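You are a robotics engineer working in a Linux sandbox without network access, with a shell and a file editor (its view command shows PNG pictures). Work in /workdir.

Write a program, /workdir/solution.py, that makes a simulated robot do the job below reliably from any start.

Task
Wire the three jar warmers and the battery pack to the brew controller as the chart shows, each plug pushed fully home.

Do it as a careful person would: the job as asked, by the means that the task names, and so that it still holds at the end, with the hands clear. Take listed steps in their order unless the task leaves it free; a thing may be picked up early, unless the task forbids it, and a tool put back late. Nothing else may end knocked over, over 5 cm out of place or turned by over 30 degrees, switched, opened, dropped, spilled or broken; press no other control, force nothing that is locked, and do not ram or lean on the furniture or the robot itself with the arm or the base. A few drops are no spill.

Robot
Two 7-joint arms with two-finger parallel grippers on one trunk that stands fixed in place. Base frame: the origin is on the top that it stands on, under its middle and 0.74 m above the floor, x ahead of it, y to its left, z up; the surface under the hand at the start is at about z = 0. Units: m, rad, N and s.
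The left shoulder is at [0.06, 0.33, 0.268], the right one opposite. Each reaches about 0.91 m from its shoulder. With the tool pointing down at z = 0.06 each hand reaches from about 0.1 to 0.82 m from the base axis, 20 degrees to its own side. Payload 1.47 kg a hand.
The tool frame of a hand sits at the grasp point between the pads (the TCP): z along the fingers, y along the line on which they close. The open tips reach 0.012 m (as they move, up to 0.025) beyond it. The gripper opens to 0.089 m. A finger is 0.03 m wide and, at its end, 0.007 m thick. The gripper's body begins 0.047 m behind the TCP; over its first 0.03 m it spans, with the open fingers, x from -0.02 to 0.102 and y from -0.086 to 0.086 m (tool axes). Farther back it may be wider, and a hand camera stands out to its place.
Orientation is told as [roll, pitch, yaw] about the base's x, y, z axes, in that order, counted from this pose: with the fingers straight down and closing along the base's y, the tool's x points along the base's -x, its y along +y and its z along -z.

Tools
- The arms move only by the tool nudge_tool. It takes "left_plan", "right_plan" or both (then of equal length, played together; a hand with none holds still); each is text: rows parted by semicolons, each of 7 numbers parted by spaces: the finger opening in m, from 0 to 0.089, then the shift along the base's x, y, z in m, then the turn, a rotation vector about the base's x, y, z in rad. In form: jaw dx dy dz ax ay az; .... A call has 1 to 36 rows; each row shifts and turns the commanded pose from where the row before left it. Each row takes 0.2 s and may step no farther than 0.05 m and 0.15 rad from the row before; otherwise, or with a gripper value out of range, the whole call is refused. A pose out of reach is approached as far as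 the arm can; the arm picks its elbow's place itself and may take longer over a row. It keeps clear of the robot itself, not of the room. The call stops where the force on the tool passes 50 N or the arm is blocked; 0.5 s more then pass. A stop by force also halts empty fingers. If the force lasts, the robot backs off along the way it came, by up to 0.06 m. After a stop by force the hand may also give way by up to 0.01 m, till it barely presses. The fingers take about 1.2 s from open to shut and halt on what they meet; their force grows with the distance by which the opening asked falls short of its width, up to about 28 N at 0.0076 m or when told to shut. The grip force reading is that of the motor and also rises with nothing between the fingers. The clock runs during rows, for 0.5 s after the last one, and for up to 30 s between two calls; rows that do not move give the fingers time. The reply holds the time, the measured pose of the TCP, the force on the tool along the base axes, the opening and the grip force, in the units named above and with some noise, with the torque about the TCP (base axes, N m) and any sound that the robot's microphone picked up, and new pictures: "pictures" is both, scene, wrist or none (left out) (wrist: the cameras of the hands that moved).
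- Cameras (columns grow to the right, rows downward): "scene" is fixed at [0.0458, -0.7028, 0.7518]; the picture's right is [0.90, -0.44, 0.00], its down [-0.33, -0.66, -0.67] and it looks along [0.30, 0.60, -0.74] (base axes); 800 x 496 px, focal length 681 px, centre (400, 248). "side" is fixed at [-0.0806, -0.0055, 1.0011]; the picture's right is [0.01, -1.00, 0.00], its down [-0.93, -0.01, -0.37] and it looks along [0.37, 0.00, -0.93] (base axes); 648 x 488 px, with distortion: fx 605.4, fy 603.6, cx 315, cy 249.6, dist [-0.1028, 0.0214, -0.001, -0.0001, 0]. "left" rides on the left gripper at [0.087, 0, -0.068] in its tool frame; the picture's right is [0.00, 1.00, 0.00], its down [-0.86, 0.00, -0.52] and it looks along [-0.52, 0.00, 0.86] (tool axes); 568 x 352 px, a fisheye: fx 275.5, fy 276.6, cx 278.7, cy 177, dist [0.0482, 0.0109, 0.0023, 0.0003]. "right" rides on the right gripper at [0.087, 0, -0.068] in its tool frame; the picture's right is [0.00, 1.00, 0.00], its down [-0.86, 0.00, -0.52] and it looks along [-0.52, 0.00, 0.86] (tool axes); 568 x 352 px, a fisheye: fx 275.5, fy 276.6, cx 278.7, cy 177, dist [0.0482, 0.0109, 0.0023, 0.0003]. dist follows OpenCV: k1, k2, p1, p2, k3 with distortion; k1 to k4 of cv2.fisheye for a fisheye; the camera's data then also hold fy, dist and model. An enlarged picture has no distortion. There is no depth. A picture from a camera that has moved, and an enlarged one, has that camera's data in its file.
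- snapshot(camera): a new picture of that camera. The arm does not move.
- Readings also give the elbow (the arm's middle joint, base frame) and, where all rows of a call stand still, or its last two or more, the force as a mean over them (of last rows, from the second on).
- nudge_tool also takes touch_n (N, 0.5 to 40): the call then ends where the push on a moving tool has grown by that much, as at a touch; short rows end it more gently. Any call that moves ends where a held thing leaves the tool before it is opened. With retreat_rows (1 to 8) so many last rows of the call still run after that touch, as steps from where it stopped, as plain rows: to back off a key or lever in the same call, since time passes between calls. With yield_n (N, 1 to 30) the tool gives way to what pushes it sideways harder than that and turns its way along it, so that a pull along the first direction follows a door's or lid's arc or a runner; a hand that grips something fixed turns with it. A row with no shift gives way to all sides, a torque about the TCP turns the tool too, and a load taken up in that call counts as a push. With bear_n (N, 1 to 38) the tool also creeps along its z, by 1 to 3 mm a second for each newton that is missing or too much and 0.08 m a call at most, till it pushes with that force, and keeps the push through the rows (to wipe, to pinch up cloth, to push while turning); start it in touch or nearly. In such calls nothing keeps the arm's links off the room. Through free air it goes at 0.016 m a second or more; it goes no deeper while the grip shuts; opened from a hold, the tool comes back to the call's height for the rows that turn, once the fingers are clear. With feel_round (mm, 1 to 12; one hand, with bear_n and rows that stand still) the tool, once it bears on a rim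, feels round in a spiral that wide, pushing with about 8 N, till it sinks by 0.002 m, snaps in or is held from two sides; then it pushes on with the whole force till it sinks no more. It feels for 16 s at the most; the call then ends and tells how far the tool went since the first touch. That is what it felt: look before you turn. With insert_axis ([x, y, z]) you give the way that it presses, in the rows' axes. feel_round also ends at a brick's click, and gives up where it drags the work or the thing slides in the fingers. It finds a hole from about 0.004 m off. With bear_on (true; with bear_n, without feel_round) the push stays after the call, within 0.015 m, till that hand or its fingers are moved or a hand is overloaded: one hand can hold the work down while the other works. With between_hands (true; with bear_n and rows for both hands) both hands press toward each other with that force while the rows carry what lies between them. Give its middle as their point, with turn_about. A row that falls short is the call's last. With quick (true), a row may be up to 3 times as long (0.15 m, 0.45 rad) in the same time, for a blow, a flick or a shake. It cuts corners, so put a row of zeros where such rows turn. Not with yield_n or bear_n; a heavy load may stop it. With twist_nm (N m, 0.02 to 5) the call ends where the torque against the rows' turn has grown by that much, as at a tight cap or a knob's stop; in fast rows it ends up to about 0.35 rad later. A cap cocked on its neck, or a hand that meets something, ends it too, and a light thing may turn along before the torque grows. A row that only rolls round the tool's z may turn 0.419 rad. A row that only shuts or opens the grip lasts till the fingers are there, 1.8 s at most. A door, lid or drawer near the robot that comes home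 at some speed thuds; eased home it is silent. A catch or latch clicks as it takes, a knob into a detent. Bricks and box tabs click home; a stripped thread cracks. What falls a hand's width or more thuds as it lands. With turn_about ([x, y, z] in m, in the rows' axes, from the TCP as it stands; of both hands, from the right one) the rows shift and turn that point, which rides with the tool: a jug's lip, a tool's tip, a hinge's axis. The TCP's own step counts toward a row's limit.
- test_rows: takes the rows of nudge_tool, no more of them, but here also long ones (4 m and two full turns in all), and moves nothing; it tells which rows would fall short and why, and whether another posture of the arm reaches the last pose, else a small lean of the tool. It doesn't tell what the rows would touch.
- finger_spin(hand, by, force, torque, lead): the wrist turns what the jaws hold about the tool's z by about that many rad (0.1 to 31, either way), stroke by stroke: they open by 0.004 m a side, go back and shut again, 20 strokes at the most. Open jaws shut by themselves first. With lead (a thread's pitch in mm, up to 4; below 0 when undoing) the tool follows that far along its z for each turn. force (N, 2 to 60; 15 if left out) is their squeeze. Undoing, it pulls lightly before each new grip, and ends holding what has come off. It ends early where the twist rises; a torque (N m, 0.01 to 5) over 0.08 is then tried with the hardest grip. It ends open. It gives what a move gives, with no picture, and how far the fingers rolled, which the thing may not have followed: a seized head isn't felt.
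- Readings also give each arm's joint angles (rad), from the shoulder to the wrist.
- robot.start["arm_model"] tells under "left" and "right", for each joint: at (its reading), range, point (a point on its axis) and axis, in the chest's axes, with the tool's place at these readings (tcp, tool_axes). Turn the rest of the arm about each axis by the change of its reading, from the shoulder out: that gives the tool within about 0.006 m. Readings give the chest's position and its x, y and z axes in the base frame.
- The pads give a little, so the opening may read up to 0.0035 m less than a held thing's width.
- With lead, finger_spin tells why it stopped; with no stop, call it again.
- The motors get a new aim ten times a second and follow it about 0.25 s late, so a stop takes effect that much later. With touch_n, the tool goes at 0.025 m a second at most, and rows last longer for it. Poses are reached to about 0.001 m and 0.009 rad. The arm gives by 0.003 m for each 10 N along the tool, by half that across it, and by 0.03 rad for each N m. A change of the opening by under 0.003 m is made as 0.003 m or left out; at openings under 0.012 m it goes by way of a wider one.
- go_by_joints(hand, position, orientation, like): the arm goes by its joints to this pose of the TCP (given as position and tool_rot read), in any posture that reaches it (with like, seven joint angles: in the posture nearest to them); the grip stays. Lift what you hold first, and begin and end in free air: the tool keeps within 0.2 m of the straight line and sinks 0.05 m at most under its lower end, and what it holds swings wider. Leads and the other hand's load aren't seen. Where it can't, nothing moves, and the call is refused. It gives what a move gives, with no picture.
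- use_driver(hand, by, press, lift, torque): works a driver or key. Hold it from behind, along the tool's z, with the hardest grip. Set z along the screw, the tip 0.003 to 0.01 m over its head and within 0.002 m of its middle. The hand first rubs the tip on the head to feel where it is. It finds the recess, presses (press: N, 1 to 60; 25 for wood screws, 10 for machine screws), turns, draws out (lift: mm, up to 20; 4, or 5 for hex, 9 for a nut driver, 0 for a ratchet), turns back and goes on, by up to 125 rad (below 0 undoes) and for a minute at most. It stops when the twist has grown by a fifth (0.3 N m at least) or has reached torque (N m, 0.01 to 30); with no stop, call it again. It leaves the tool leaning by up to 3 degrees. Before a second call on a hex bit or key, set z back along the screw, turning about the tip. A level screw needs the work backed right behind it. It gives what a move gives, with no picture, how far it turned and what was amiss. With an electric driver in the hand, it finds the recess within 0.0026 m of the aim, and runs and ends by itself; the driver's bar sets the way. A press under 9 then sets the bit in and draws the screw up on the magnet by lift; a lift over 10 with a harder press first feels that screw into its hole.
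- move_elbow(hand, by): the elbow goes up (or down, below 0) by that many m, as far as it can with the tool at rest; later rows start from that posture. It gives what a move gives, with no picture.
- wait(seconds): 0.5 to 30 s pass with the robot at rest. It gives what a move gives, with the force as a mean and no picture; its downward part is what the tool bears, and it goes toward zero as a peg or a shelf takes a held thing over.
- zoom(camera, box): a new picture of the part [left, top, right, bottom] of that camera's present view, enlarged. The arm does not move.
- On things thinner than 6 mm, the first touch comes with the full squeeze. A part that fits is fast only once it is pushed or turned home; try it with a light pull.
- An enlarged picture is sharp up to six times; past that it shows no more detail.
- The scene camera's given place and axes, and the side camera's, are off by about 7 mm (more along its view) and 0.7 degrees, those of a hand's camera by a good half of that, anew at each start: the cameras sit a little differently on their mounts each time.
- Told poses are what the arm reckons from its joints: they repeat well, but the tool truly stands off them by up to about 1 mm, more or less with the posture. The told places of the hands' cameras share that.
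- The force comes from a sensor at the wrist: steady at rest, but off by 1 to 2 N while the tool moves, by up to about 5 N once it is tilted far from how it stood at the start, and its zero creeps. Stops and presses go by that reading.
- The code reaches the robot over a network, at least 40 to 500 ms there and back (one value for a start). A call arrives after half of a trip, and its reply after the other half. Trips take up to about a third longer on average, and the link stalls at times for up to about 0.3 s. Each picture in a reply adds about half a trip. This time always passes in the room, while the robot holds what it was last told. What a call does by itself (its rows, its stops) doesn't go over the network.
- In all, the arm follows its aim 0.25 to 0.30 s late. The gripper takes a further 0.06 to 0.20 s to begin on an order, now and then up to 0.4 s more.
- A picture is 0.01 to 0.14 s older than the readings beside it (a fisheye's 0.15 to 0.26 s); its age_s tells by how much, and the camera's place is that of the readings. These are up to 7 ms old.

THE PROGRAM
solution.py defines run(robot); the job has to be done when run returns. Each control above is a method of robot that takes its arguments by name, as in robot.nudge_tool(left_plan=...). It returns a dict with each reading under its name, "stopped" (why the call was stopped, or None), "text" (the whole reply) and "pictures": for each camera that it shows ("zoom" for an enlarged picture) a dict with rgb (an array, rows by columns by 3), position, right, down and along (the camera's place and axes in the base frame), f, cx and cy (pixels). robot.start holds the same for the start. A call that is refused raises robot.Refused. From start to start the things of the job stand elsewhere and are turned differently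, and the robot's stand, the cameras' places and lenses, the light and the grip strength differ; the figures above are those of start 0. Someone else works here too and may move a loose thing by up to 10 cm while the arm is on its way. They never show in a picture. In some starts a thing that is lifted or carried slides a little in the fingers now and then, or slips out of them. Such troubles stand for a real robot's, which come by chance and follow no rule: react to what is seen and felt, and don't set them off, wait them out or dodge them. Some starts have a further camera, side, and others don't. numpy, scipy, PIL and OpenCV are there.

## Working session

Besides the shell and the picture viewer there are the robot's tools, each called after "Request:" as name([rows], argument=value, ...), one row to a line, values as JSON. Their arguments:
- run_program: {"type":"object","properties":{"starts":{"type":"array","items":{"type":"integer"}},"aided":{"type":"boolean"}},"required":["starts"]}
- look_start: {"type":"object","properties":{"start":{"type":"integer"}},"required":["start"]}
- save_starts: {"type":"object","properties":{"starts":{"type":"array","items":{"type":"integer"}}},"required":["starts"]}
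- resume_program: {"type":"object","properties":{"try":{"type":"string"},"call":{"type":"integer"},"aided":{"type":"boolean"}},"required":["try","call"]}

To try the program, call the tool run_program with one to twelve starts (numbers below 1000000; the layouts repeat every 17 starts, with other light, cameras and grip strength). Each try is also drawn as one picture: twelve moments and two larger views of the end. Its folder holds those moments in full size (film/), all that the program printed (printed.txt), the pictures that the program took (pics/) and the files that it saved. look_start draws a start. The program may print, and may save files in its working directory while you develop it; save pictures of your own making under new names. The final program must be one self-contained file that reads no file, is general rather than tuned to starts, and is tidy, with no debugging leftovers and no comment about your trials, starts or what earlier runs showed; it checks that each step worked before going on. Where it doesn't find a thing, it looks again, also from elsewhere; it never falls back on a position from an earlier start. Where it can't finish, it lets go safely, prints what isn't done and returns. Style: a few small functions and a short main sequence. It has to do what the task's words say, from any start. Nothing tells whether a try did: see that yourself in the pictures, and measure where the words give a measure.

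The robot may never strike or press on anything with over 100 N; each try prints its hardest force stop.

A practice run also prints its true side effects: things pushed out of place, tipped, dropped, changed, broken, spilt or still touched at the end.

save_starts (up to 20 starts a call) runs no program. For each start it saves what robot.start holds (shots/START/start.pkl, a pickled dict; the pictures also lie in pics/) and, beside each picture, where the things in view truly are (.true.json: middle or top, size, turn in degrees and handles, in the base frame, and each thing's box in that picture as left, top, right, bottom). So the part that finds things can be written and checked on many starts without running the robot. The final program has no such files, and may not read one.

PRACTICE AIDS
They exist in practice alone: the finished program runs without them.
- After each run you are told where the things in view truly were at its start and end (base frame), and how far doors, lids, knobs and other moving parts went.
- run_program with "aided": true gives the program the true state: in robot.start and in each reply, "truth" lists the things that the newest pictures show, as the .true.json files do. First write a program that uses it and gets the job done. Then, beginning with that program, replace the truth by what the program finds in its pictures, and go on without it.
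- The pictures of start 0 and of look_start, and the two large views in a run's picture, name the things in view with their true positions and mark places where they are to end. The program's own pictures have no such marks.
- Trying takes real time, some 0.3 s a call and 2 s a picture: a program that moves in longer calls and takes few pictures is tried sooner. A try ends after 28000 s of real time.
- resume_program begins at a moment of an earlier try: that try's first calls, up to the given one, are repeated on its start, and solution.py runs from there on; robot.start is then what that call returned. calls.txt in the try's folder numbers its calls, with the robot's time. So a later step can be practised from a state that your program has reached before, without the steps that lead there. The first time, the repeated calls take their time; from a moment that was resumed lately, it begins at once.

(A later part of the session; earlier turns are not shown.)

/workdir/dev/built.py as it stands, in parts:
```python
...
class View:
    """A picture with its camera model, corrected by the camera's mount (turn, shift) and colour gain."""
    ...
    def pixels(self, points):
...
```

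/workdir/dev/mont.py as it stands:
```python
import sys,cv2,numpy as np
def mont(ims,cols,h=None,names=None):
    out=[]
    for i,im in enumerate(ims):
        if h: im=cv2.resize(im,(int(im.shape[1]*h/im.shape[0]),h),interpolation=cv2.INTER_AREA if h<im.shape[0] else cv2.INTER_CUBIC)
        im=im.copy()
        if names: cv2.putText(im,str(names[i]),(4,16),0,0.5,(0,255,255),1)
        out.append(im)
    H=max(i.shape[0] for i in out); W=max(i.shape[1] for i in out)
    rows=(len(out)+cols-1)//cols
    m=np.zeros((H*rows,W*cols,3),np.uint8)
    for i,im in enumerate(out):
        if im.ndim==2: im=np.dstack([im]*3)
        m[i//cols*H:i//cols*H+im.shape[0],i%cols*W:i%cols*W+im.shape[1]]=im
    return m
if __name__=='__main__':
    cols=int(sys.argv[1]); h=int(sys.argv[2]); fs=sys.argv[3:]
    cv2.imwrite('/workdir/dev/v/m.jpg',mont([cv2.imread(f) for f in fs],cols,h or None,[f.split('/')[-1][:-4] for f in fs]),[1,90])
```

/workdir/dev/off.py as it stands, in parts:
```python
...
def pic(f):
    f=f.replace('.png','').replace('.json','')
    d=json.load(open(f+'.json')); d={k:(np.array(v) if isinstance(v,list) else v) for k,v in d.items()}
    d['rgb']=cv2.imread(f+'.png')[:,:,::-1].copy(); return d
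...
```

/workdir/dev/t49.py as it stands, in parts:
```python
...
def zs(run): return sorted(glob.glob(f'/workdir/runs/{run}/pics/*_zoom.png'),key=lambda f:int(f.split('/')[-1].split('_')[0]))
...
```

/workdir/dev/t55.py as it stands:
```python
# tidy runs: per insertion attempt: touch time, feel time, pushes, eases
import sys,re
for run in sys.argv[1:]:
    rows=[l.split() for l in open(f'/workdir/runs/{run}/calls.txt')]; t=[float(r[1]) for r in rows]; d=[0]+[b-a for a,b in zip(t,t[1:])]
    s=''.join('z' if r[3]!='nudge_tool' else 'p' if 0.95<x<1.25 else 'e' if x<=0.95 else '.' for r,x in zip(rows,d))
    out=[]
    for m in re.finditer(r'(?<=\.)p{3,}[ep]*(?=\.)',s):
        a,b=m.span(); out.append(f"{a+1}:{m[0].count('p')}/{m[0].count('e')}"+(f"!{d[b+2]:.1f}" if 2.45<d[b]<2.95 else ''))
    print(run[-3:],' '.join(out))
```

Request:
run_program(starts=[185,186,187,188,189,190,191,192,193,194,195,196], aided=false)

```text
start 185: the program ran to its end; ended at 2044 s after 870 calls; force stops 0; side effects: none; picture: runs/048_start185/film.png
truly, at the start (base frame, m): red lead middle [0.219, 0.25, 0.003]; red plug middle [0.194, 0.154, 0.007], turned 177.0 degrees; red plug middle [0.234, 0.152, 0.007], turned 177.0 degrees; red lead middle [0.45, -0.366, 0.003]; red plug middle [0.432, -0.269, 0.007], turned 180.0 degrees; red plug middle [0.472, -0.269, 0.007], turned 179.0 degrees; red lead middle [0.439, 0.266, 0.003]; red plug middle [0.418, 0.169, 0.007], turned -180.0 degrees; red plug middle [0.458, 0.169, 0.007], turned 180.0 degrees; blue lead middle [0.545, -0.432, 0.003]; blue plug middle [0.498, -0.341, 0.007], turned -164.0 degrees; blue plug middle [0.537, -0.33, 0.007], turned -164.0 degrees; blue lead middle [0.33,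 0.288, 0.003]; blue plug middle [0.338, 0.187, 0.007], turned -164.0 degrees; blue plug middle [0.376, 0.198, 0.007], turned -164.0 degrees; blue lead middle [0.509, 0.266, 0.003]
truly, at the end (base frame, m): red lead middle [0.382, 0.012, 0.091]; red plug middle [0.319, 0.054, 0.046], turned -1.0 degrees; red plug middle [0.415, -0.028, 0.042], turned 90.0 degrees; red lead middle [0.386, 0.024, 0.121]; red plug middle [0.415, 0.09, 0.042], turned -90.0 degrees; red plug middle [0.32, 0.022, 0.046], turned 0.0 degrees; red lead middle [0.395, -0.053, 0.106]; red plug middle [0.415, -0.146, 0.042], turned 89.0 degrees; red plug middle [0.319, -0.01, 0.046], turned -1.0 degrees; blue lead middle [0.398, -0.045, 0.105]; blue plug middle [0.415, 0.046, 0.04], turned -90.0 degrees; blue plug middle [0.319, -0.08, 0.044], turned 0.0 degrees; blue lead middle [0.399, -0.028, 0.111]; blue plug middle [0.319, -0.048, 0.044], turned -2.0 degrees; blue plug middle [0.415, -0.072, 0.04], turned 93.0 degrees; blue lead middle [0.389, -0.109, 0.097]
The red lead 1 is in at both ends.
The blue lead 1 is in at both ends.
The red lead 3 is in at both ends.
The blue lead 3 is in at both ends.
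The blue lead 2 is in at both ends.
The red lead 2 is in at both ends.
The power lead is in at both ends.
All seven leads are plugged in.

start 186: the program ran to its end; ended at 2398 s after 898 calls; force stops 0; side effects: none; picture: runs/048_start186/film.png
truly, at the start (base frame, m): red lead middle [0.183, 0.256, 0.003]; red plug middle [0.155, 0.16, 0.007], turned 176.0 degrees; red plug middle [0.195, 0.157, 0.007], turned 176.0 degrees; red lead middle [0.401, -0.366, 0.003]; red plug middle [0.381, -0.269, 0.007], turned -180.0 degrees; red plug middle [0.421, -0.269, 0.007], turned -180.0 degrees; red lead middle [0.388, 0.266, 0.003]; red plug middle [0.368, 0.169, 0.007], turned -180.0 degrees; red plug middle [0.408, 0.169, 0.007], turned 180.0 degrees; blue lead middle [0.473, -0.366, 0.003]; blue plug middle [0.453, -0.266, 0.007], turned -180.0 degrees; blue plug middle [0.493, -0.266, 0.007], turned -180.0 degrees; blue lead middle [0.275, 0.321, 0.003]; blue plug middle [0.245, 0.224, 0.007], turned 174.0 degrees; blue plug middle [0.285, 0.22, 0.007], turned 174.0 degrees; blue lead middle [0.459, 0.299, 0.003]
truly, at the end (base frame, m): red lead middle [0.344, 0.019, 0.111]; red plug middle [0.365, 0.09, 0.042], turned 0.0 degrees; red plug middle [0.269, 0.022, 0.046], turned 89.0 degrees; red lead middle [0.354, -0.048, 0.095]; red plug middle [0.365, -0.145, 0.042], turned 0.0 degrees; red plug middle [0.269, -0.01, 0.046], turned -91.0 degrees; red lead middle [0.357, 0.048, 0.075]; red plug middle [0.27, 0.054, 0.046], turned -1.0 degrees; red plug middle [0.365, -0.028, 0.042], turned 92.0 degrees; blue lead middle [0.339, -0.044, 0.116]; blue plug middle [0.365, 0.046, 0.04], turned -85.0 degrees; blue plug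 middle [0.269, -0.08, 0.044], turned 0.0 degrees; blue lead middle [0.335, -0.085, 0.123]; blue plug middle [0.269, -0.048, 0.044], turned -2.0 degrees; blue plug middle [0.365, -0.072, 0.04], turned 92.0 degrees; blue lead middle [0.338, -0.113, 0.107]
The red lead 1 is in at both ends.
The blue lead 1 is in at both ends.
The red lead 3 is in at both ends.
The blue lead 3 is in at both ends.
The blue lead 2 is in at both ends.
The red lead 2 is in at both ends.
The power lead is in at both ends.
All seven leads are plugged in.

start 187: the program ran to its end; ended at 2019 s after 919 calls; force stops 0; side effects: none; picture: runs/048_start187/film.png
truly, at the start (base frame, m): red lead middle [0.148, 0.146, 0.003]; red plug middle [0.13, 0.048, 0.007], turned -178.0 degrees; red plug middle [0.17, 0.049, 0.007], turned -178.0 degrees; red lead middle [0.401, -0.366, 0.003]; red plug middle [0.381, -0.269, 0.007], turned -180.0 degrees; red plug middle [0.421, -0.269, 0.007], turned -180.0 degrees; red lead middle [0.386, 0.287, 0.003]; red plug middle [0.369, 0.189, 0.007], turned -178.0 degrees; red plug middle [0.409, 0.191, 0.007], turned -178.0 degrees; blue lead middle [0.473, -0.366, 0.003]; blue plug middle [0.453, -0.266, 0.007], turned -180.0 degrees; blue plug middle [0.493, -0.266, 0.007], turned -180.0 degrees; blue lead middle [0.287, 0.239, 0.003]; blue plug middle [0.262, 0.141, 0.007], turned 177.0 degrees; blue plug middle [0.302, 0.139, 0.007], turned 177.0 degrees; blue lead middle [0.457, 0.285, 0.003]
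truly, at the end (base frame, m): red lead middle [0.344, 0.021, 0.114]; red plug middle [0.365, 0.09, 0.042], turned 0.0 degrees; red plug middle [0.269, 0.022, 0.046], turned 90.0 degrees; red lead middle [0.352, -0.05, 0.104]; red plug middle [0.365, -0.145, 0.042], turned 0.0 degrees; red plug middle [0.269, -0.01, 0.046], turned -90.0 degrees; red lead middle [0.362, 0.025, 0.059]; red plug middle [0.27, 0.054, 0.046], turned 0.0 degrees; red plug middle [0.365, -0.028, 0.042], turned 91.0 degrees; blue lead middle [0.349, -0.036, 0.11]; blue plug middle [0.365, 0.046, 0.04], turned -85.0 degrees; blue plug middle [0.269, -0.08, 0.044], turned 0.0 degrees; blue lead middle [0.348, -0.025, 0.106]; blue plug middle [0.269, -0.048, 0.044], turned -2.0 degrees; blue plug middle [0.365, -0.072, 0.04], turned 92.0 degrees; blue lead middle [0.341, -0.112, 0.105]
The red lead 1 is in at both ends.
The blue lead 1 is in at both ends.
The red lead 3 is in at both ends.
The blue lead 3 is in at both ends.
The blue lead 2 is in at both ends.
The red lead 2 is in at both ends.
The power lead is in at both ends.
All seven leads are plugged in.

start 188: the program ran to its end; ended at 2088 s after 909 calls; force stops 0; side effects: none; picture: runs/048_start188/film.png
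truly, at the start (base frame, m): red lead middle [0.239, 0.213, 0.003]; red plug middle [0.183, 0.136, 0.007], turned 162.0 degrees; red plug middle [0.218, 0.113, 0.007], turned 156.0 degrees; red lead middle [0.42, -0.379, 0.004]; red plug middle [0.428, -0.278, 0.007], turned 165.0 degrees; red plug middle [0.468, -0.293, 0.007], turned 166.0 degrees; red lead middle [0.439, 0.266, 0.003]; red plug middle [0.418, 0.169, 0.007], turned -180.0 degrees; red plug middle [0.458, 0.169, 0.007], turned 180.0 degrees; blue lead middle [0.536, -0.393, 0.003]; blue plug middle [0.511, -0.297, 0.007], turned 179.0 degrees; blue plug middle [0.552, -0.29, 0.007], turned -179.0 degrees; blue lead middle [0.275, 0.259, 0.004]; blue plug middle [0.259, 0.158, 0.007], turned -177.0 degrees; blue plug middle [0.3, 0.161, 0.007], turned -178.0 degrees; blue lead middle [0.502, 0.328, 0.003]
truly, at the end (base frame, m): red lead middle [0.395, 0.018, 0.111]; red plug middle [0.415, 0.09, 0.042], turned 0.0 degrees; red plug middle [0.32, 0.022, 0.046], turned 90.0 degrees; red lead middle [0.403, -0.051, 0.105]; red plug middle [0.415, -0.146, 0.042], turned 0.0 degrees; red plug middle [0.319, -0.01, 0.046], turned -91.0 degrees; red lead middle [0.412, 0.024, 0.058]; red plug middle [0.32, 0.054, 0.046], turned 0.0 degrees; red plug middle [0.415, -0.028, 0.042], turned 91.0 degrees; blue lead middle [0.399, -0.036, 0.108]; blue plug middle [0.415, 0.046, 0.04], turned -91.0 degrees; blue plug middle [0.319, -0.08, 0.044], turned 0.0 degrees; blue lead middle [0.398, -0.026, 0.106]; blue plug middle [0.319, -0.048, 0.044], turned -1.0 degrees; blue plug middle [0.415, -0.072, 0.04], turned 92.0 degrees; blue lead middle [0.39, -0.111, 0.103]
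The red lead 1 is in at both ends.
The blue lead 1 is in at both ends.
The red lead 3 is in at both ends.
The blue lead 3 is in at both ends.
The blue lead 2 is in at both ends.
The red lead 2 is in at both ends.
The power lead is in at both ends.
All seven leads are plugged in.

start 189: the program ran to its end; ended at 1876 s after 867 calls; force stops 0; side effects: none; picture: runs/048_start189/film.png
truly, at the start (base frame, m): red lead middle [0.125, 0.127, 0.003]; red plug middle [0.161, 0.034, 0.007], turned -147.0 degrees; red plug middle [0.194, 0.056, 0.007], turned -147.0 degrees; red lead middle [0.446, -0.432, 0.003]; red plug middle [0.431, -0.333, 0.007], turned 177.0 degrees; red plug middle [0.471, -0.335, 0.007], turned 177.0 degrees; red lead middle [0.439, 0.273, 0.003]; red plug middle [0.416, 0.176, 0.007], turned 179.0 degrees; red plug middle [0.456, 0.175, 0.007], turned 179.0 degrees; blue lead middle [0.552, -0.442, 0.003]; blue plug middle [0.528, -0.343, 0.007], turned -178.0 degrees; blue plug middle [0.568, -0.341, 0.007], turned -178.0 degrees; blue lead middle [0.235, 0.175, 0.003]; blue plug middle [0.263, 0.078, 0.007], turned -153.0 degrees; blue plug middle [0.298, 0.096, 0.007], turned -153.0 degrees; blue lead middle [0.509, 0.243, 0.003]
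truly, at the end (base frame, m): red lead middle [0.4, -0.026, 0.082]; red plug middle [0.32, 0.004, 0.046], turned -1.0 degrees; red plug middle [0.415, -0.078, 0.042], turned 91.0 degrees; red lead middle [0.386, -0.032, 0.112]; red plug middle [0.415, 0.04, 0.042], turned -91.0 degrees; red plug middle [0.319, -0.028, 0.046], turned 0.0 degrees; red lead middle [0.396, -0.098, 0.096]; red plug middle [0.415, -0.195, 0.042], turned 90.0 degrees; red plug middle [0.319, -0.06, 0.046], turned 0.0 degrees; blue lead middle [0.396, -0.09, 0.106]; blue plug middle [0.415, -0.004, 0.04], turned -90.0 degrees; blue plug middle [0.319, -0.13, 0.044], turned 0.0 degrees; blue lead middle [0.388, -0.097, 0.131]; blue plug middle [0.319, -0.098, 0.044], turned -1.0 degrees; blue plug middle [0.415, -0.122, 0.04], turned 91.0 degrees; blue lead middle [0.393, -0.163, 0.103]
The red lead 1 is in at both ends.
The blue lead 1 is in at both ends.
The red lead 3 is in at both ends.
The blue lead 3 is in at both ends.
The blue lead 2 is in at both ends.
The red lead 2 is in at both ends.
The power lead is in at both ends.
All seven leads are plugged in.

start 190: the program ran to its end; ended at 2121 s after 931 calls; force stops 0; side effects: none; picture: runs/048_start190/film.png
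truly, at the start (base frame, m): red lead middle [0.08, 0.17, 0.003]; red plug middle [0.098, 0.072, 0.007], turned -158.0 degrees; red plug middle [0.135, 0.087, 0.007], turned -158.0 degrees; red lead middle [0.351, -0.366, 0.003]; red plug middle [0.331, -0.269, 0.007], turned -180.0 degrees; red plug middle [0.371, -0.269, 0.007], turned -180.0 degrees; red lead middle [0.34, 0.276, 0.003]; red plug middle [0.318, 0.179, 0.007], turned 179.0 degrees; red plug middle [0.358, 0.179, 0.007], turned 179.0 degrees; blue lead middle [0.49, -0.386, 0.003]; blue plug middle [0.423, -0.309, 0.007], turned -151.0 degrees; blue plug middle [0.458, -0.289, 0.007], turned -151.0 degrees; blue lead middle [0.25, 0.298, 0.003]; blue plug middle [0.242, 0.197, 0.007], turned -173.0 degrees; blue plug middle [0.282, 0.202, 0.007], turned -173.0 degrees; blue lead middle [0.409, 0.266, 0.003]
truly, at the end (base frame, m): red lead middle [0.294, 0.016, 0.11]; red plug middle [0.315, 0.09, 0.042], turned 0.0 degrees; red plug middle [0.219, 0.022, 0.046], turned 75.0 degrees; red lead middle [0.305, -0.049, 0.095]; red plug middle [0.315, -0.145, 0.042], turned -1.0 degrees; red plug middle [0.22, -0.01, 0.046], turned -115.0 degrees; red lead middle [0.312, 0.025, 0.059]; red plug middle [0.22, 0.055, 0.046], turned -12.0 degrees; red plug middle [0.315, -0.028, 0.042], turned 90.0 degrees; blue lead middle [0.288, -0.044, 0.115]; blue plug middle [0.315, 0.046, 0.04], turned -86.0 degrees; blue plug middle [0.219, -0.08, 0.044], turned 0.0 degrees; blue lead middle [0.284, -0.084, 0.122]; blue plug middle [0.219, -0.048, 0.044], turned 6.0 degrees; blue plug middle [0.315, -0.072, 0.04], turned 93.0 degrees; blue lead middle [0.288, -0.112, 0.107]
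The red lead 1 is in at both ends.
The blue lead 1 is in at both ends.
The red lead 3 is in at both ends.
The blue lead 3 is in at both ends.
The blue lead 2 is in at both ends.
The red lead 2 is in at both ends.
The power lead is in at both ends.
All seven leads are plugged in.

start 191: the program ran to its end; ended at 2021 s after 862 calls; force stops 0; side effects: none; picture: runs/048_start191/film.png
truly, at the start (base frame, m): red lead middle [0.116, 0.128, 0.003]; red plug middle [0.079, 0.035, 0.007], turned 170.0 degrees; red plug middle [0.119, 0.029, 0.007], turned 170.0 degrees; red lead middle [0.35, -0.366, 0.003]; red plug middle [0.331, -0.269, 0.007], turned -180.0 degrees; red plug middle [0.371, -0.269, 0.007], turned 180.0 degrees; red lead middle [0.339, 0.266, 0.003]; red plug middle [0.318, 0.169, 0.007], turned -180.0 degrees; red plug middle [0.358, 0.169, 0.007], turned 180.0 degrees; blue lead middle [0.45, -0.393, 0.003]; blue plug middle [0.411, -0.299, 0.007], turned -169.0 degrees; blue plug middle [0.451, -0.291, 0.007], turned -169.0 degrees; blue lead middle [0.23, 0.244, 0.003]; blue plug middle [0.197, 0.148, 0.007], turned 173.0 degrees; blue plug middle [0.237, 0.143, 0.007], turned 173.0 degrees; blue lead middle [0.404, 0.271, 0.003]
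truly, at the end (base frame, m): red lead middle [0.293, 0.023, 0.127]; red plug middle [0.219, 0.054, 0.046], turned -5.0 degrees; red plug middle [0.315, -0.028, 0.042], turned 91.0 degrees; red lead middle [0.298, 0.035, 0.115]; red plug middle [0.219, 0.021, 0.046], turned -12.0 degrees; red plug middle [0.315, 0.09, 0.042], turned -88.0 degrees; red lead middle [0.292, -0.075, 0.106]; red plug middle [0.219, -0.01, 0.046], turned -31.0 degrees; red plug middle [0.315, -0.146, 0.042], turned 91.0 degrees; blue lead middle [0.284, -0.012, 0.108]; blue plug middle [0.219, -0.08, 0.044], turned 1.0 degrees; blue plug middle [0.315, 0.046, 0.04], turned -91.0 degrees; blue lead middle [0.287, -0.119, 0.117]; blue plug middle [0.315, -0.19, 0.04], turned 88.0 degrees; blue plug middle [0.219, -0.112, 0.044], turned -10.0 degrees; blue lead middle [0.298, -0.019, 0.087]
The blue lead 1 is in at both ends.
The red lead 3 is in at both ends.
The blue lead 3 is in at both ends.
The blue lead 2 is in at both ends.
The red lead 2 is in at both ends.
The red lead 1 is in at both ends.
The power lead is in at both ends.
All seven leads are plugged in.

start 192: the program ran to its end; ended at 1976 s after 893 calls; force stops 0; side effects: none; picture: runs/048_start192/film.png
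truly, at the start (base frame, m): red lead middle [0.202, 0.25, 0.003]; red plug middle [0.137, 0.173, 0.007], turned 150.0 degrees; red plug middle [0.173, 0.156, 0.007], turned 153.0 degrees; red lead middle [0.403, -0.379, 0.003]; red plug middle [0.381, -0.281, 0.007], turned -176.0 degrees; red plug middle [0.418, -0.282, 0.007], turned -176.0 degrees; red lead middle [0.388, 0.261, 0.003]; red plug middle [0.367, 0.164, 0.007], turned 180.0 degrees; red plug middle [0.407, 0.164, 0.007], turned 180.0 degrees; blue lead middle [0.463, -0.377, 0.003]; blue plug middle [0.459, -0.277, 0.007], turned 172.0 degrees; blue plug middle [0.498, -0.278, 0.007], turned 170.0 degrees; blue lead middle [0.285, 0.253, 0.003]; blue plug middle [0.273, 0.153, 0.007], turned -176.0 degrees; blue plug middle [0.312, 0.154, 0.007], turned -173.0 degrees; blue lead middle [0.459, 0.266, 0.003]
truly, at the end (base frame, m): red lead middle [0.344, 0.017, 0.11]; red plug middle [0.365, 0.09, 0.042], turned 0.0 degrees; red plug middle [0.269, 0.022, 0.046], turned 91.0 degrees; red lead middle [0.354, -0.051, 0.101]; red plug middle [0.365, -0.146, 0.042], turned 0.0 degrees; red plug middle [0.269, -0.01, 0.046], turned -90.0 degrees; red lead middle [0.363, 0.024, 0.058]; red plug middle [0.27, 0.054, 0.046], turned 0.0 degrees; red plug middle [0.365, -0.028, 0.042], turned 91.0 degrees; blue lead middle [0.345, -0.039, 0.109]; blue plug middle [0.365, 0.046, 0.04], turned -86.0 degrees; blue plug middle [0.269, -0.08, 0.044], turned 0.0 degrees; blue lead middle [0.351, -0.025, 0.101]; blue plug middle [0.269, -0.048, 0.044], turned -1.0 degrees; blue plug middle [0.365, -0.072, 0.04], turned 92.0 degrees; blue lead middle [0.341, -0.112, 0.105]
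The red lead 1 is in at both ends.
The blue lead 1 is in at both ends.
The red lead 3 is in at both ends.
The blue lead 3 is in at both ends.
The blue lead 2 is in at both ends.
The red lead 2 is in at both ends.
The power lead is in at both ends.
All seven leads are plugged in.

start 193: the program ran to its end; ended at 2028 s after 856 calls; force stops 0; side effects: none; picture: runs/048_start193/film.png
truly, at the start (base frame, m): red lead middle [0.201, 0.271, 0.003]; red plug middle [0.177, 0.174, 0.007], turned 178.0 degrees; red plug middle [0.217, 0.173, 0.007], turned 178.0 degrees; red lead middle [0.401, -0.316, 0.003]; red plug middle [0.381, -0.219, 0.007], turned -180.0 degrees; red plug middle [0.421, -0.219, 0.007], turned -180.0 degrees; red lead middle [0.388, 0.316, 0.003]; red plug middle [0.368, 0.219, 0.007], turned -180.0 degrees; red plug middle [0.408, 0.219, 0.007], turned 180.0 degrees; blue lead middle [0.479, -0.344, 0.003]; blue plug middle [0.478, -0.242, 0.007], turned 169.0 degrees; blue plug middle [0.518, -0.249, 0.007], turned 169.0 degrees; blue lead middle [0.291, 0.343, 0.003]; blue plug middle [0.281, 0.242, 0.007], turned -175.0 degrees; blue plug middle [0.32, 0.246, 0.007], turned -175.0 degrees; blue lead middle [0.459, 0.316, 0.003]
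truly, at the end (base frame, m): red lead middle [0.346, 0.001, 0.096]; red plug middle [0.365, -0.095, 0.042], turned 90.0 degrees; red plug middle [0.269, 0.04, 0.046], turned -1.0 degrees; red lead middle [0.338, 0.068, 0.112]; red plug middle [0.365, 0.14, 0.042], turned -90.0 degrees; red plug middle [0.27, 0.072, 0.046], turned 0.0 degrees; red lead middle [0.36, 0.098, 0.079]; red plug middle [0.27, 0.104, 0.046], turned -1.0 degrees; red plug middle [0.365, 0.022, 0.042], turned 92.0 degrees; blue lead middle [0.346, 0.008, 0.104]; blue plug middle [0.365, 0.096, 0.04], turned -86.0 degrees; blue plug middle [0.269, -0.03, 0.044], turned 0.0 degrees; blue lead middle [0.349, 0.03, 0.094]; blue plug middle [0.269, 0.002, 0.044], turned -2.0 degrees; blue plug middle [0.365, -0.022, 0.04], turned 93.0 degrees; blue lead middle [0.338, -0.059, 0.098]
The red lead 1 is in at both ends.
The blue lead 1 is in at both ends.
The red lead 3 is in at both ends.
The blue lead 3 is in at both ends.
The blue lead 2 is in at both ends.
The red lead 2 is in at both ends.
The power lead is in at both ends.
All seven leads are plugged in.

start 194: the program ran to its end; ended at 2180 s after 941 calls; force stops 0; side effects: none; picture: runs/048_start194/film.png
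truly, at the start (base frame, m): red lead middle [0.167, 0.127, 0.004]; red plug middle [0.099, 0.056, 0.007], turned 146.0 degrees; red plug middle [0.132, 0.033, 0.007], turned 146.0 degrees; red lead middle [0.35, -0.366, 0.003]; red plug middle [0.331, -0.269, 0.007], turned -180.0 degrees; red plug middle [0.371, -0.269, 0.007], turned 180.0 degrees; red lead middle [0.337, 0.255, 0.003]; red plug middle [0.318, 0.157, 0.007], turned -179.0 degrees; red plug middle [0.358, 0.157, 0.007], turned -179.0 degrees; blue lead middle [0.451, -0.389, 0.003]; blue plug middle [0.427, -0.29, 0.007], turned -178.0 degrees; blue plug middle [0.467, -0.289, 0.007], turned -178.0 degrees; blue lead middle [0.201, 0.244, 0.003]; blue plug middle [0.178, 0.146, 0.007], turned 178.0 degrees; blue plug middle [0.218, 0.144, 0.007], turned 178.0 degrees; blue lead middle [0.409, 0.266, 0.003]
truly, at the end (base frame, m): red lead middle [0.292, 0.022, 0.118]; red plug middle [0.315, 0.09, 0.042], turned 0.0 degrees; red plug middle [0.219, 0.022, 0.046], turned 75.0 degrees; red lead middle [0.303, -0.052, 0.103]; red plug middle [0.315, -0.146, 0.042], turned 0.0 degrees; red plug middle [0.219, -0.01, 0.046], turned -115.0 degrees; red lead middle [0.313, 0.024, 0.058]; red plug middle [0.22, 0.054, 0.046], turned -11.0 degrees; red plug middle [0.315, -0.028, 0.042], turned 91.0 degrees; blue lead middle [0.3, -0.117, 0.11]; blue plug middle [0.315, -0.19, 0.04], turned 0.0 degrees; blue plug middle [0.219, -0.112, 0.044], turned -100.0 degrees; blue lead middle [0.298, -0.037, 0.114]; blue plug middle [0.315, 0.046, 0.04], turned 5.0 degrees; blue plug middle [0.219, -0.08, 0.044], turned 91.0 degrees; blue lead middle [0.3, -0.025, 0.102]
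The red lead 1 is in at both ends.
The blue lead 1 is in at both ends.
The red lead 3 is in at both ends.
The blue lead 3 is in at both ends.
The blue lead 2 is in at both ends.
The red lead 2 is in at both ends.
The power lead is in at both ends.
All seven leads are plugged in.

start 195: the program ran to its end; ended at 2179 s after 873 calls; force stops 0; side effects: none; picture: runs/048_start195/film.png
truly, at the start (base frame, m): red lead middle [0.274, 0.256, 0.003]; red plug middle [0.232, 0.166, 0.007], turned 167.0 degrees; red plug middle [0.271, 0.157, 0.007], turned 167.0 degrees; red lead middle [0.455, -0.371, 0.003]; red plug middle [0.432, -0.274, 0.007], turned -178.0 degrees; red plug middle [0.472, -0.273, 0.007], turned -178.0 degrees; red lead middle [0.444, 0.284, 0.003]; red plug middle [0.418, 0.187, 0.007], turned 177.0 degrees; red plug middle [0.458, 0.185, 0.007], turned 177.0 degrees; blue lead middle [0.555, -0.389, 0.003]; blue plug middle [0.529, -0.29, 0.007], turned -177.0 degrees; blue plug middle [0.569, -0.288, 0.007], turned -177.0 degrees; blue lead middle [0.375, 0.28, 0.003]; blue plug middle [0.342, 0.184, 0.007], turned 172.0 degrees; blue plug middle [0.381, 0.178, 0.007], turned 172.0 degrees; blue lead middle [0.509, 0.266, 0.003]
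truly, at the end (base frame, m): red lead middle [0.407, 0.022, 0.083]; red plug middle [0.32, 0.054, 0.046], turned -1.0 degrees; red plug middle [0.415, -0.028, 0.042], turned 90.0 degrees; red lead middle [0.387, 0.016, 0.105]; red plug middle [0.415, 0.09, 0.042], turned -90.0 degrees; red plug middle [0.318, 0.023, 0.046], turned -4.0 degrees; red lead middle [0.395, -0.047, 0.097]; red plug middle [0.415, -0.145, 0.042], turned 90.0 degrees; red plug middle [0.319, -0.01, 0.046], turned -1.0 degrees; blue lead middle [0.397, -0.036, 0.105]; blue plug middle [0.415, 0.046, 0.04], turned -89.0 degrees; blue plug middle [0.319, -0.08, 0.044], turned 0.0 degrees; blue lead middle [0.398, -0.018, 0.097]; blue plug middle [0.319, -0.048, 0.044], turned -1.0 degrees; blue plug middle [0.415, -0.072, 0.04], turned 93.0 degrees; blue lead middle [0.392, -0.111, 0.1]
The red lead 1 is in at both ends.
The blue lead 1 is in at both ends.
The red lead 3 is in at both ends.
The blue lead 3 is in at both ends.
The blue lead 2 is in at both ends.
The red lead 2 is in at both ends.
The power lead is in at both ends.
All seven leads are plugged in.

start 196: the program ran to its end; ended at 1914 s after 893 calls; force stops 0; side effects: none; picture: runs/048_start196/film.png
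truly, at the start (base frame, m): red lead middle [0.104, 0.169, 0.003]; red plug middle [0.052, 0.084, 0.007], turned 161.0 degrees; red plug middle [0.09, 0.07, 0.007], turned 161.0 degrees; red lead middle [0.351, -0.366, 0.003]; red plug middle [0.331, -0.269, 0.007], turned -180.0 degrees; red plug middle [0.371, -0.269, 0.007], turned -180.0 degrees; red lead middle [0.343, 0.263, 0.003]; red plug middle [0.317, 0.167, 0.007], turned 177.0 degrees; red plug middle [0.356, 0.164, 0.007], turned 176.0 degrees; blue lead middle [0.423, -0.366, 0.003]; blue plug middle [0.403, -0.266, 0.007], turned -180.0 degrees; blue plug middle [0.443, -0.266, 0.007], turned -180.0 degrees; blue lead middle [0.193, 0.247, 0.003]; blue plug middle [0.21, 0.147, 0.007], turned -159.0 degrees; blue plug middle [0.247, 0.161, 0.007], turned -159.0 degrees; blue lead middle [0.428, 0.263, 0.003]
truly, at the end (base frame, m): red lead middle [0.283, 0.035, 0.12]; red plug middle [0.315, -0.028, 0.042], turned -180.0 degrees; red plug middle [0.219, 0.054, 0.046], turned -5.0 degrees; red lead middle [0.306, 0.035, 0.105]; red plug middle [0.219, 0.021, 0.046], turned -14.0 degrees; red plug middle [0.315, 0.09, 0.042], turned -91.0 degrees; red lead middle [0.272, -0.089, 0.105]; red plug middle [0.219, -0.01, 0.046], turned -31.0 degrees; red plug middle [0.315, -0.146, 0.042], turned 91.0 degrees; blue lead middle [0.296, -0.05, 0.096]; blue plug middle [0.315, 0.046, 0.04], turned -90.0 degrees; blue plug middle [0.219, -0.08, 0.044], turned 0.0 degrees; blue lead middle [0.29, -0.116, 0.11]; blue plug middle [0.315, -0.19, 0.04], turned 88.0 degrees; blue plug middle [0.219, -0.112, 0.044], turned -10.0 degrees; blue lead middle [0.296, -0.018, 0.093]
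The blue lead 1 is in at both ends.
The red lead 3 is in at both ends.
The blue lead 3 is in at both ends.
The blue lead 2 is in at both ends.
The red lead 2 is in at both ends.
Setback: a lead lay close to the shoulder and was moved out
The red lead 1 is in at both ends.
The power lead is in at both ends.
All seven leads are plugged in.
```

```bash
cd /workdir; cmp solution.py old/final_15b.py && cmp solution.py runs/048_start196/solution.py && echo same; cd dev; cat t49.py; python t55.py 048_start185 048_start186 048_start187 048_start188 048_start189 048_start190 048_start191 048_start192 048_start193 048_start194 048_start195 048_start196 | cut -c1-260; python t49.py -1 048_start185 048_start186 048_start187 048_start188 048_start189 048_start190
```

```text
same
# final views of tidy runs (no log): crop round the devices from the last four zooms
import sys,glob,json
from off import *
def zs(run): return sorted(glob.glob(f'/workdir/runs/{run}/pics/*_zoom.png'),key=lambda f:int(f.split('/')[-1].split('_')[0]))
if __name__=='__main__':
    k=int(sys.argv[1]); ims=[]
    for run in sys.argv[2:]:
        im=cv2.imread(zs(run)[k]); im=cv2.resize(im,(420,420),interpolation=cv2.INTER_AREA)
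        cv2.putText(im,run[-3:],(4,18),0,0.6,(0,255,255),2); ims.append(im)
    cv2.imwrite('/workdir/dev/v/m.jpg',np.vstack([np.hstack(ims[i:i+4]) for i in range(0,len(ims),4)]),[1,92])
185 83:5/0 89:8/1 115:14/1 194:18/0!0.2 230:11/2 307:18/0 342:7/0 350:7/0 421:3/0 431:8/0 455:8/0 529:15/0 562:16/2 644:17/1 681:14/0 810:16/0 846:10/0
186 95:5/0 211:4/0 369:3/0 558:7/0 594:3/0 724:3/0
187 83:9/7!0.1 114:9/8 195:10/8!0.1 228:7/6 326:11/7 360:6/6 436:9/8 469:9/8 550:7/8 583:10/8!6.0 685:10/8!0.2 718:9/6!6.0 862:9/8 897:5/3
188 83:11/5!0.1 114:8/0 196:10/6 228:9/7!6.1 328:7/0 361:9/7 441:12/7 476:7/3!6.2 549:13/6 586:11/7!6.0 690:11/6 725:5/5 852:10/6!0.2 883:7/5
189 195:8/9 230:6/7!5.9 306:10/9 561:9/9 809:8/9 843:7/4!5.8
190 85:6/6!0.2 112:9/8!6.0 192:9/7 224:9/7!6.1 326:7/8 357:6/4 431:9/8 464:7/5!6.0 541:6/6 571:8/8!4.7 597:8/5 696:7/7 727:8/8 871:9/8 906:7/5!5.9
191 85:13/2!0.3 117:10/3 196:4/0 201:9/2 228:12/2 310:15/2 346:12/1 427:10/2 460:8/3 536:12/2 567:11/3!6.1 644:15/3 678:13/3!6.3 807:12/2 839:8/2!5.9
192 83:7/8 114:10/8!6.1 195:9/7!0.0 226:6/4!5.8 320:9/8!0.1 352:7/5!6.0 427:10/8 463:5/6 538:8/8 570:11/8!6.0 673:9/8 706:8/6!5.9 834:9/8!0.1 868:6/5
193 83:12/1 114:14/1 193:14/1!0.2 223:15/2!6.1 304:11/2 333:14/1 412:18/1 447:12/1!6.1 525:16/2 561:15/1!6.1 642:14/2 676:13/1!6.1 802:15/1!0.2 833:8/1
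194 84:8/5 113:9/6!6.1 191:9/7!0.2 222:10/7!6.0 325:11/8!0.2 359:6/3 455:9/8 488:7/6!6.0 587:4/0 617:9/8!6.1 719:12/6!0.1 752:7/8 882:8/8!0.3 915:7/6!6.0
195 92:8/0 125:8/0 207:8/0 236:9/0 318:8/0 351:8/0 436:8/0 465:7/0 546:8/0 581:8/0 663:8/0 694:8/0 823:8/0 853:6/0
196 83:8/7!0.0 115:7/8!5.9 304:9/10 341:6/7!5.9 532:7/8 565:8/9!5.9 671:8/8!0.1Traceback (most recent call last):
  File "/workdir/dev/t49.py", line 10, in <module>
    cv2.imwrite('/workdir/dev/v/m.jpg',np.vstack([np.hstack(ims[i:i+4]) for i in range(0,len(ims),4)]),[1,92])
                                       ~~~~~~~~~^^^^^^^^^^^^^^^^^^^^^^^^^^^^^^^^^^^^^^^^^^^^^^^^^^^^^^
    return _nx.concatenate(arrs, 0, dtype=dtype, casting=casting)
           ~~~~~~~~~~~~~~~^^^^^^^^^^^^^^^^^^^^^^^^^^^^^^^^^^^^^^^
ValueError: all the input array dimensions except for the concatenation axis must match exactly, but along dimension 1, the array at index 0 has size 1680 and the array at index 1 has size 840
```

View /workdir/dev/v/m.jpg

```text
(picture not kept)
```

```bash
cd /workdir/dev; R=$(cd ../runs; ls -d 048_start*); python t49.py -1 $R && cp v/m.jpg v/end_a.jpg; python t49.py -3 $R && cp v/m.jpg v/end_b.jpg; grep -h "Setback\|Not done" ../runs/048_start*/printed.txt; head -c 600 ../runs/048_start196/calls.txt; grep -il "thud\|pop\b\|left the tool" ../runs/048_start*/calls.txt; ls ../runs/048_start196/film
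```

```text
Setback: a lead lay close to the shoulder and was moved out
1 1.0 s nudge_tool
2 3.3 s go_by_joints
3 5.1 s go_by_joints
4 10.7 s nudge_tool
5 10.8 s zoom
6 10.9 s zoom
7 18.5 s nudge_tool
8 18.6 s zoom
9 18.7 s zoom
10 20.9 s nudge_tool
11 21.0 s zoom
12 21.1 s zoom
13 23.5 s nudge_tool
14 23.6 s zoom
15 23.7 s zoom
16 30.9 s nudge_tool
17 31.0 s zoom
18 31.1 s zoom
19 32.9 s nudge_tool
20 33.0 s zoom
21 33.1 s zoom
22 39.2 s go_by_joints
23 41.6 s nudge_tool
24 41.7 s zoom
25 45.3 s go_by_joints
26 48.2 s nudge_tool
27 48.2 s zoom
28 48.7 s zoom
29 51.3 s nudge_tool
30 51.4 s test_rows
31 54.1 s nudge_tool
32 54.2 s zoom
33 55.9 s nudge_tool
34 57.5 00_0s.png
01_51s.png
02_109s.png
03_171s.png
04_278s.png
05_443s.png
06_694s.png
07_911s.png
08_1125s.png
09_1321s.png
10_1626s.png
11_1914s.png
```

View /workdir/dev/v/end_a.jpg

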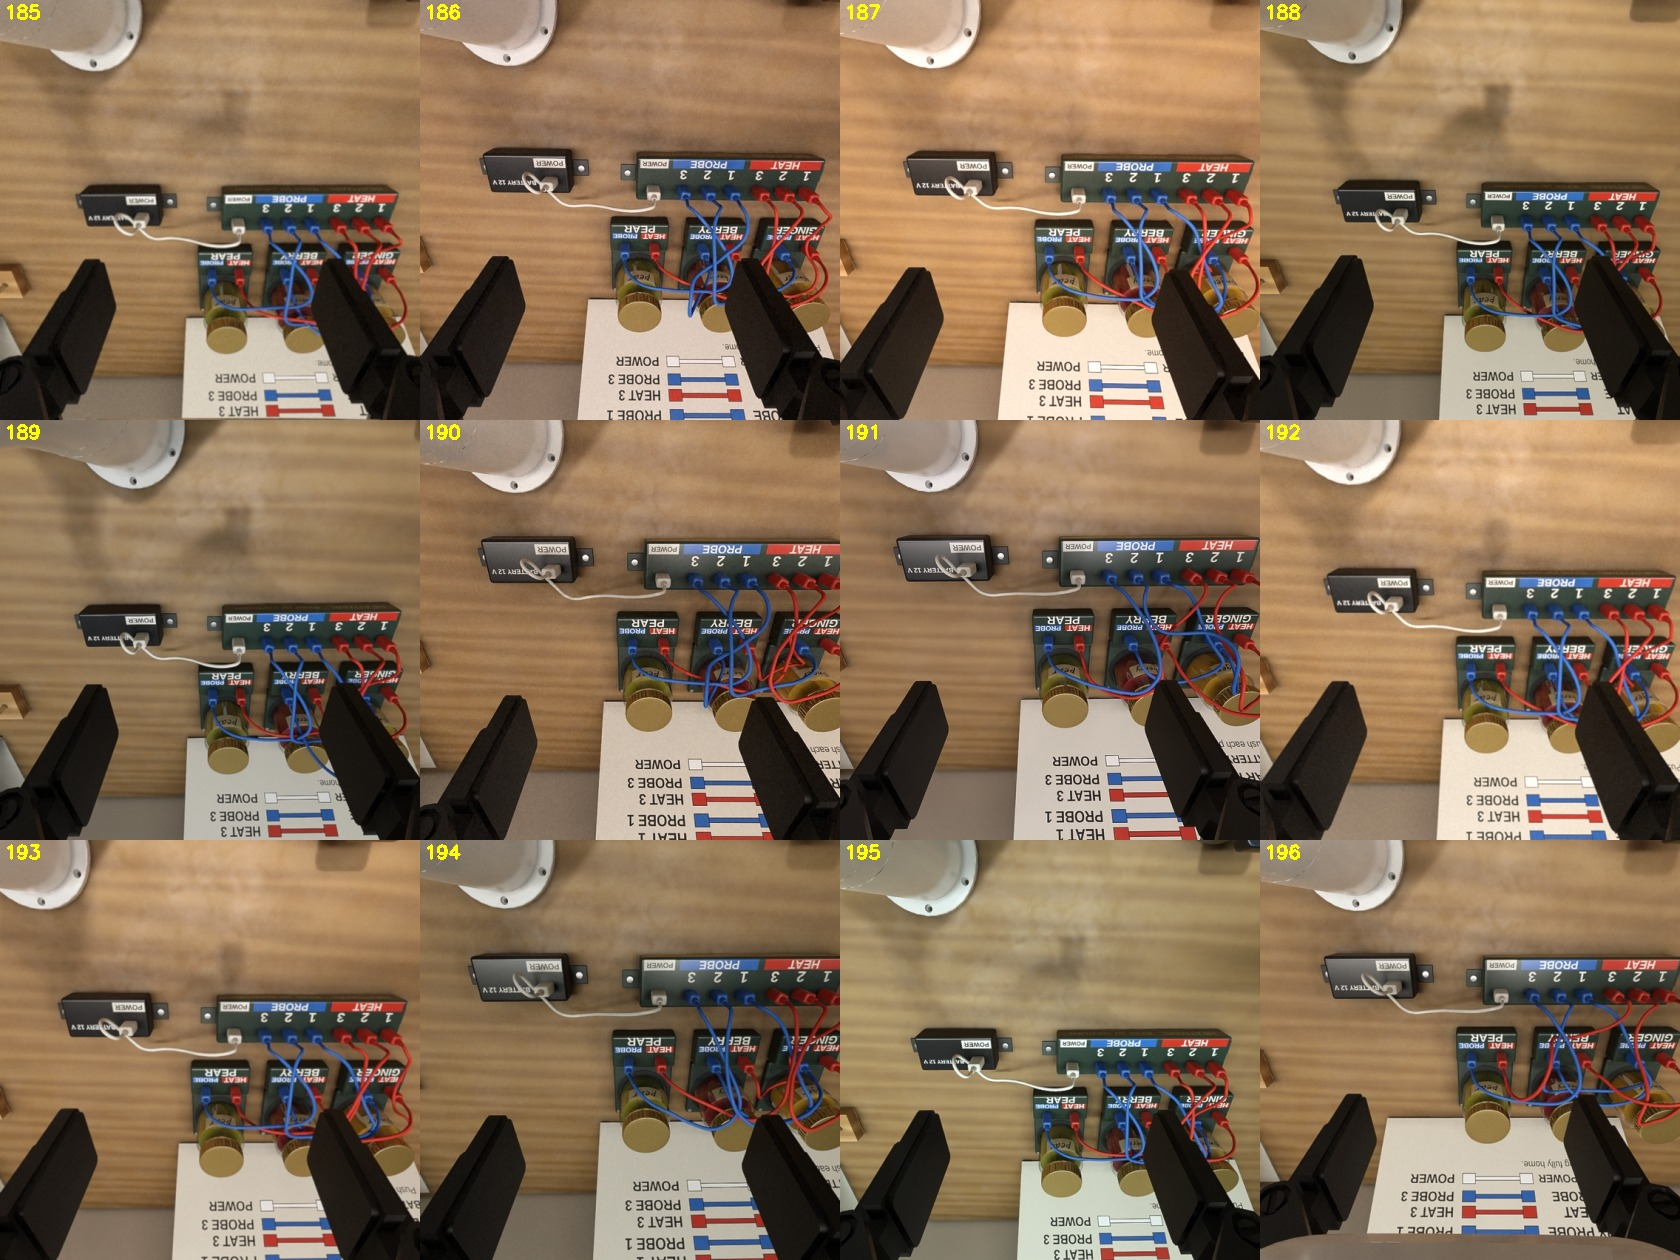

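```bash
cd /workdir/dev; sed -n 1,40p off.py; ls ../runs/048_start196/pics | sed -n '9,50p' | tr '\n' ' '; ls ../runs/048_start196/pics | sort -n | tail -9 | tr '\n' ' '; cat $(ls ../runs/048_start196/pics/*.json | sort -V | tail -1) | head -c 700
```

```text
import sys,glob,json,os,time,pickle
sys.path.insert(0,'/workdir/dev')
from mont import mont
for f in sorted(glob.glob("/workdir/src/[a-y]*.py")): exec(compile(open(f).read(),f,'exec'))
np.set_printoptions(precision=4,suppress=True,linewidth=200)
def pic(f):
    f=f.replace('.png','').replace('.json','')
    d=json.load(open(f+'.json')); d={k:(np.array(v) if isinstance(v,list) else v) for k,v in d.items()}
    d['rgb']=cv2.imread(f+'.png')[:,:,::-1].copy(); return d
def zooms(run): return [pic(f) for f in sorted(glob.glob(f'/workdir/runs/{run}*/pics/*_zoom.png'))]
def show(ims,cols,h=None,names=None,rgb=True):
    ims=[(np.clip(i,0,255).astype(np.uint8) if i.dtype!=bool else i.astype(np.uint8)*255) for i in ims]
    ims=[(np.dstack([i]*3) if i.ndim==2 else i[:,:,::-1]).copy() for i in ims]
    cv2.imwrite('/workdir/dev/v/m.jpg',mont(ims,cols,h,names),[1,90])
def draw(view,plug,im=None,col=(255,255,0),k=1):
    im=np.clip(view.rgb,0,255).astype(np.uint8) if im is None else im
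    at,rim=plug.outline(view)
    for p in at[rim]: cv2.circle(im,tuple(np.round((p+0.5)*k-0.5).astype(int).tolist()),1,col,-1)
    a,b=[tuple(np.round((view.pixels(plug.along(d))+0.5)*k-0.5).astype(int).tolist()) for d in (0,PIN[plug.colour])]
    cv2.line(im,a,b,(0,255,0),1); return im
def crop(view,plug,size=0.07,out=280):
    c=view.pixels(plug.along(-0.012)); h=size/2*view.focal[0]/np.linalg.norm(plug.front-view.origin); k=out/2/h
    im=cv2.warpAffine(np.clip(view.rgb,0,255).astype(np.uint8),np.array([[k,0,out/2-k*c[0]],[0,k,out/2-k*c[1]]]),(out,out),flags=cv2.INTER_CUBIC)
    at,rim=plug.outline(view)
    T=lambda p: tuple(np.round((p-c)*k+out/2).astype(int).tolist())
    for p in at[rim]: cv2.circle(im,T(p),1,(255,255,0),-1)
    cv2.line(im,T(view.pixels(plug.front)),T(view.pixels(plug.along(PIN[plug.colour]))),(0,255,0),1)
    return im

def run7(s):
    own=np.array([0,1,0,0,0,0,1,1,0,1,0,1]); M=pickle.load(open('/workdir/dev/mounts7.pkl','rb'))[s]
    z=zooms(f'007_start{s}')
    va=[View(p,M[o]) for p,o in zip(z,own)]
    G=[balance([v for i,v in enumerate(va) if own[i]==h and i not in(4,5)]) for h in (0,1)]
    return [View(p,M[o],G[o]) for p,o in zip(z,own)],G
def run9(s,name='009'):
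    S=pickle.load(open(f'/workdir/runs/{name}_start{s}/survey.pkl','rb')); z=zooms(f'{name}_start{s}')
    own=[0,1]*6+[0]*(len(z)-16)+[0,1,0,1]
    ds=[Device(f,*d) for f,d in zip((CONTROLLER,BATTERY,WARMER,WARMER,WARMER),S['devices'])]
    return [View(p,S['mounts'][o],S['gains'][o]) for p,o in zip(z,own)],ds,S
007_zoom.json 007_zoom.png 008_zoom.json 008_zoom.png 011_zoom.json 011_zoom.png 012_zoom.json 012_zoom.png 014_zoom.json 014_zoom.png 015_zoom.json 015_zoom.png 017_zoom.json 017_zoom.png 019_zoom.json 019_zoom.png 022_zoom.json 022_zoom.png 023_zoom.json 023_zoom.png 025_zoom.json 025_zoom.png 026_zoom.json 026_zoom.png 030_zoom.json 030_zoom.png 034_zoom.json 034_zoom.png 035_zoom.json 035_zoom.png 040_zoom.json 040_zoom.png 054_zoom.json 054_zoom.png 056_zoom.json 056_zoom.png 062_zoom.json 062_zoom.png 064_zoom.json 064_zoom.png 082_zoom.json 082_zoom.png 881_zoom.png 952_zoom.json 952_zoom.png 953_zoom.json 953_zoom.png 955_zoom.json 955_zoom.png 956_zoom.json 956_zoom.png {"position": [0.1301, -0.1901, 0.3689], "right": [0.0035, 1.0, 0.0047], "down": [0.889, -0.0052, 0.4579], "along": [0.4579, 0.0026, -0.889], "f": 357.4, "cx": 285.3, "cy": 285.9, "age_s": 0.204}
```

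```bash
cd /workdir/dev; cat > t56.py <<'EOF'
# enlarged crops of the plugs that the truth list leaves out, and each start's chart
from off import *
from t49 import zs
H1={185:(.319,.054),186:(.269,.054),187:(.269,.054),188:(.319,.054),189:(.319,.004),190:(.219,.054),191:(.219,.054),192:(.269,.054),193:(.269,.104),194:(.219,.054),195:(.319,.054),196:(.219,.054)}
rows=[];charts=[]
for s,(x,y) in H1.items():
    f=zs(f'048_start{s}'); v=View(pic(f[-1])); ims=[]
    for p,size in (((x,y-.19,.036),.085),((x+.096,y-.224,.034),.085),((x-.012,y-.368,.038),.085)):
        p=np.array(p); c=v.pixels(p); h=size/2*v.focal[0]/np.linalg.norm(p-v.origin); out=270; k=out/2/h
        ims.append(cv2.warpAffine(np.uint8(np.clip(v.rgb*1.25,0,255)),np.array([[k,0,out/2-k*c[0]],[0,k,out/2-k*c[1]]]),(out,out),flags=cv2.INTER_CUBIC)[::-1,::-1,::-1].copy())
    cv2.putText(ims[0],str(s),(4,18),0,0.6,(0,255,255),2); rows.append(np.hstack(ims))
    im=cv2.resize(cv2.imread(f[12]),(400,400),interpolation=cv2.INTER_AREA); cv2.putText(im,str(s),(4,18),0,0.6,(0,255,255),2); charts.append(im)
cv2.imwrite('v/plugs.jpg',np.vstack([np.hstack(rows[i:i+2]) for i in range(0,12,2)]),[1,92])
cv2.imwrite('v/charts.jpg',np.vstack([np.hstack(charts[i:i+4]) for i in range(0,12,4)]),[1,92])
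EOF
python t56.py
```

```text
(no output)
```

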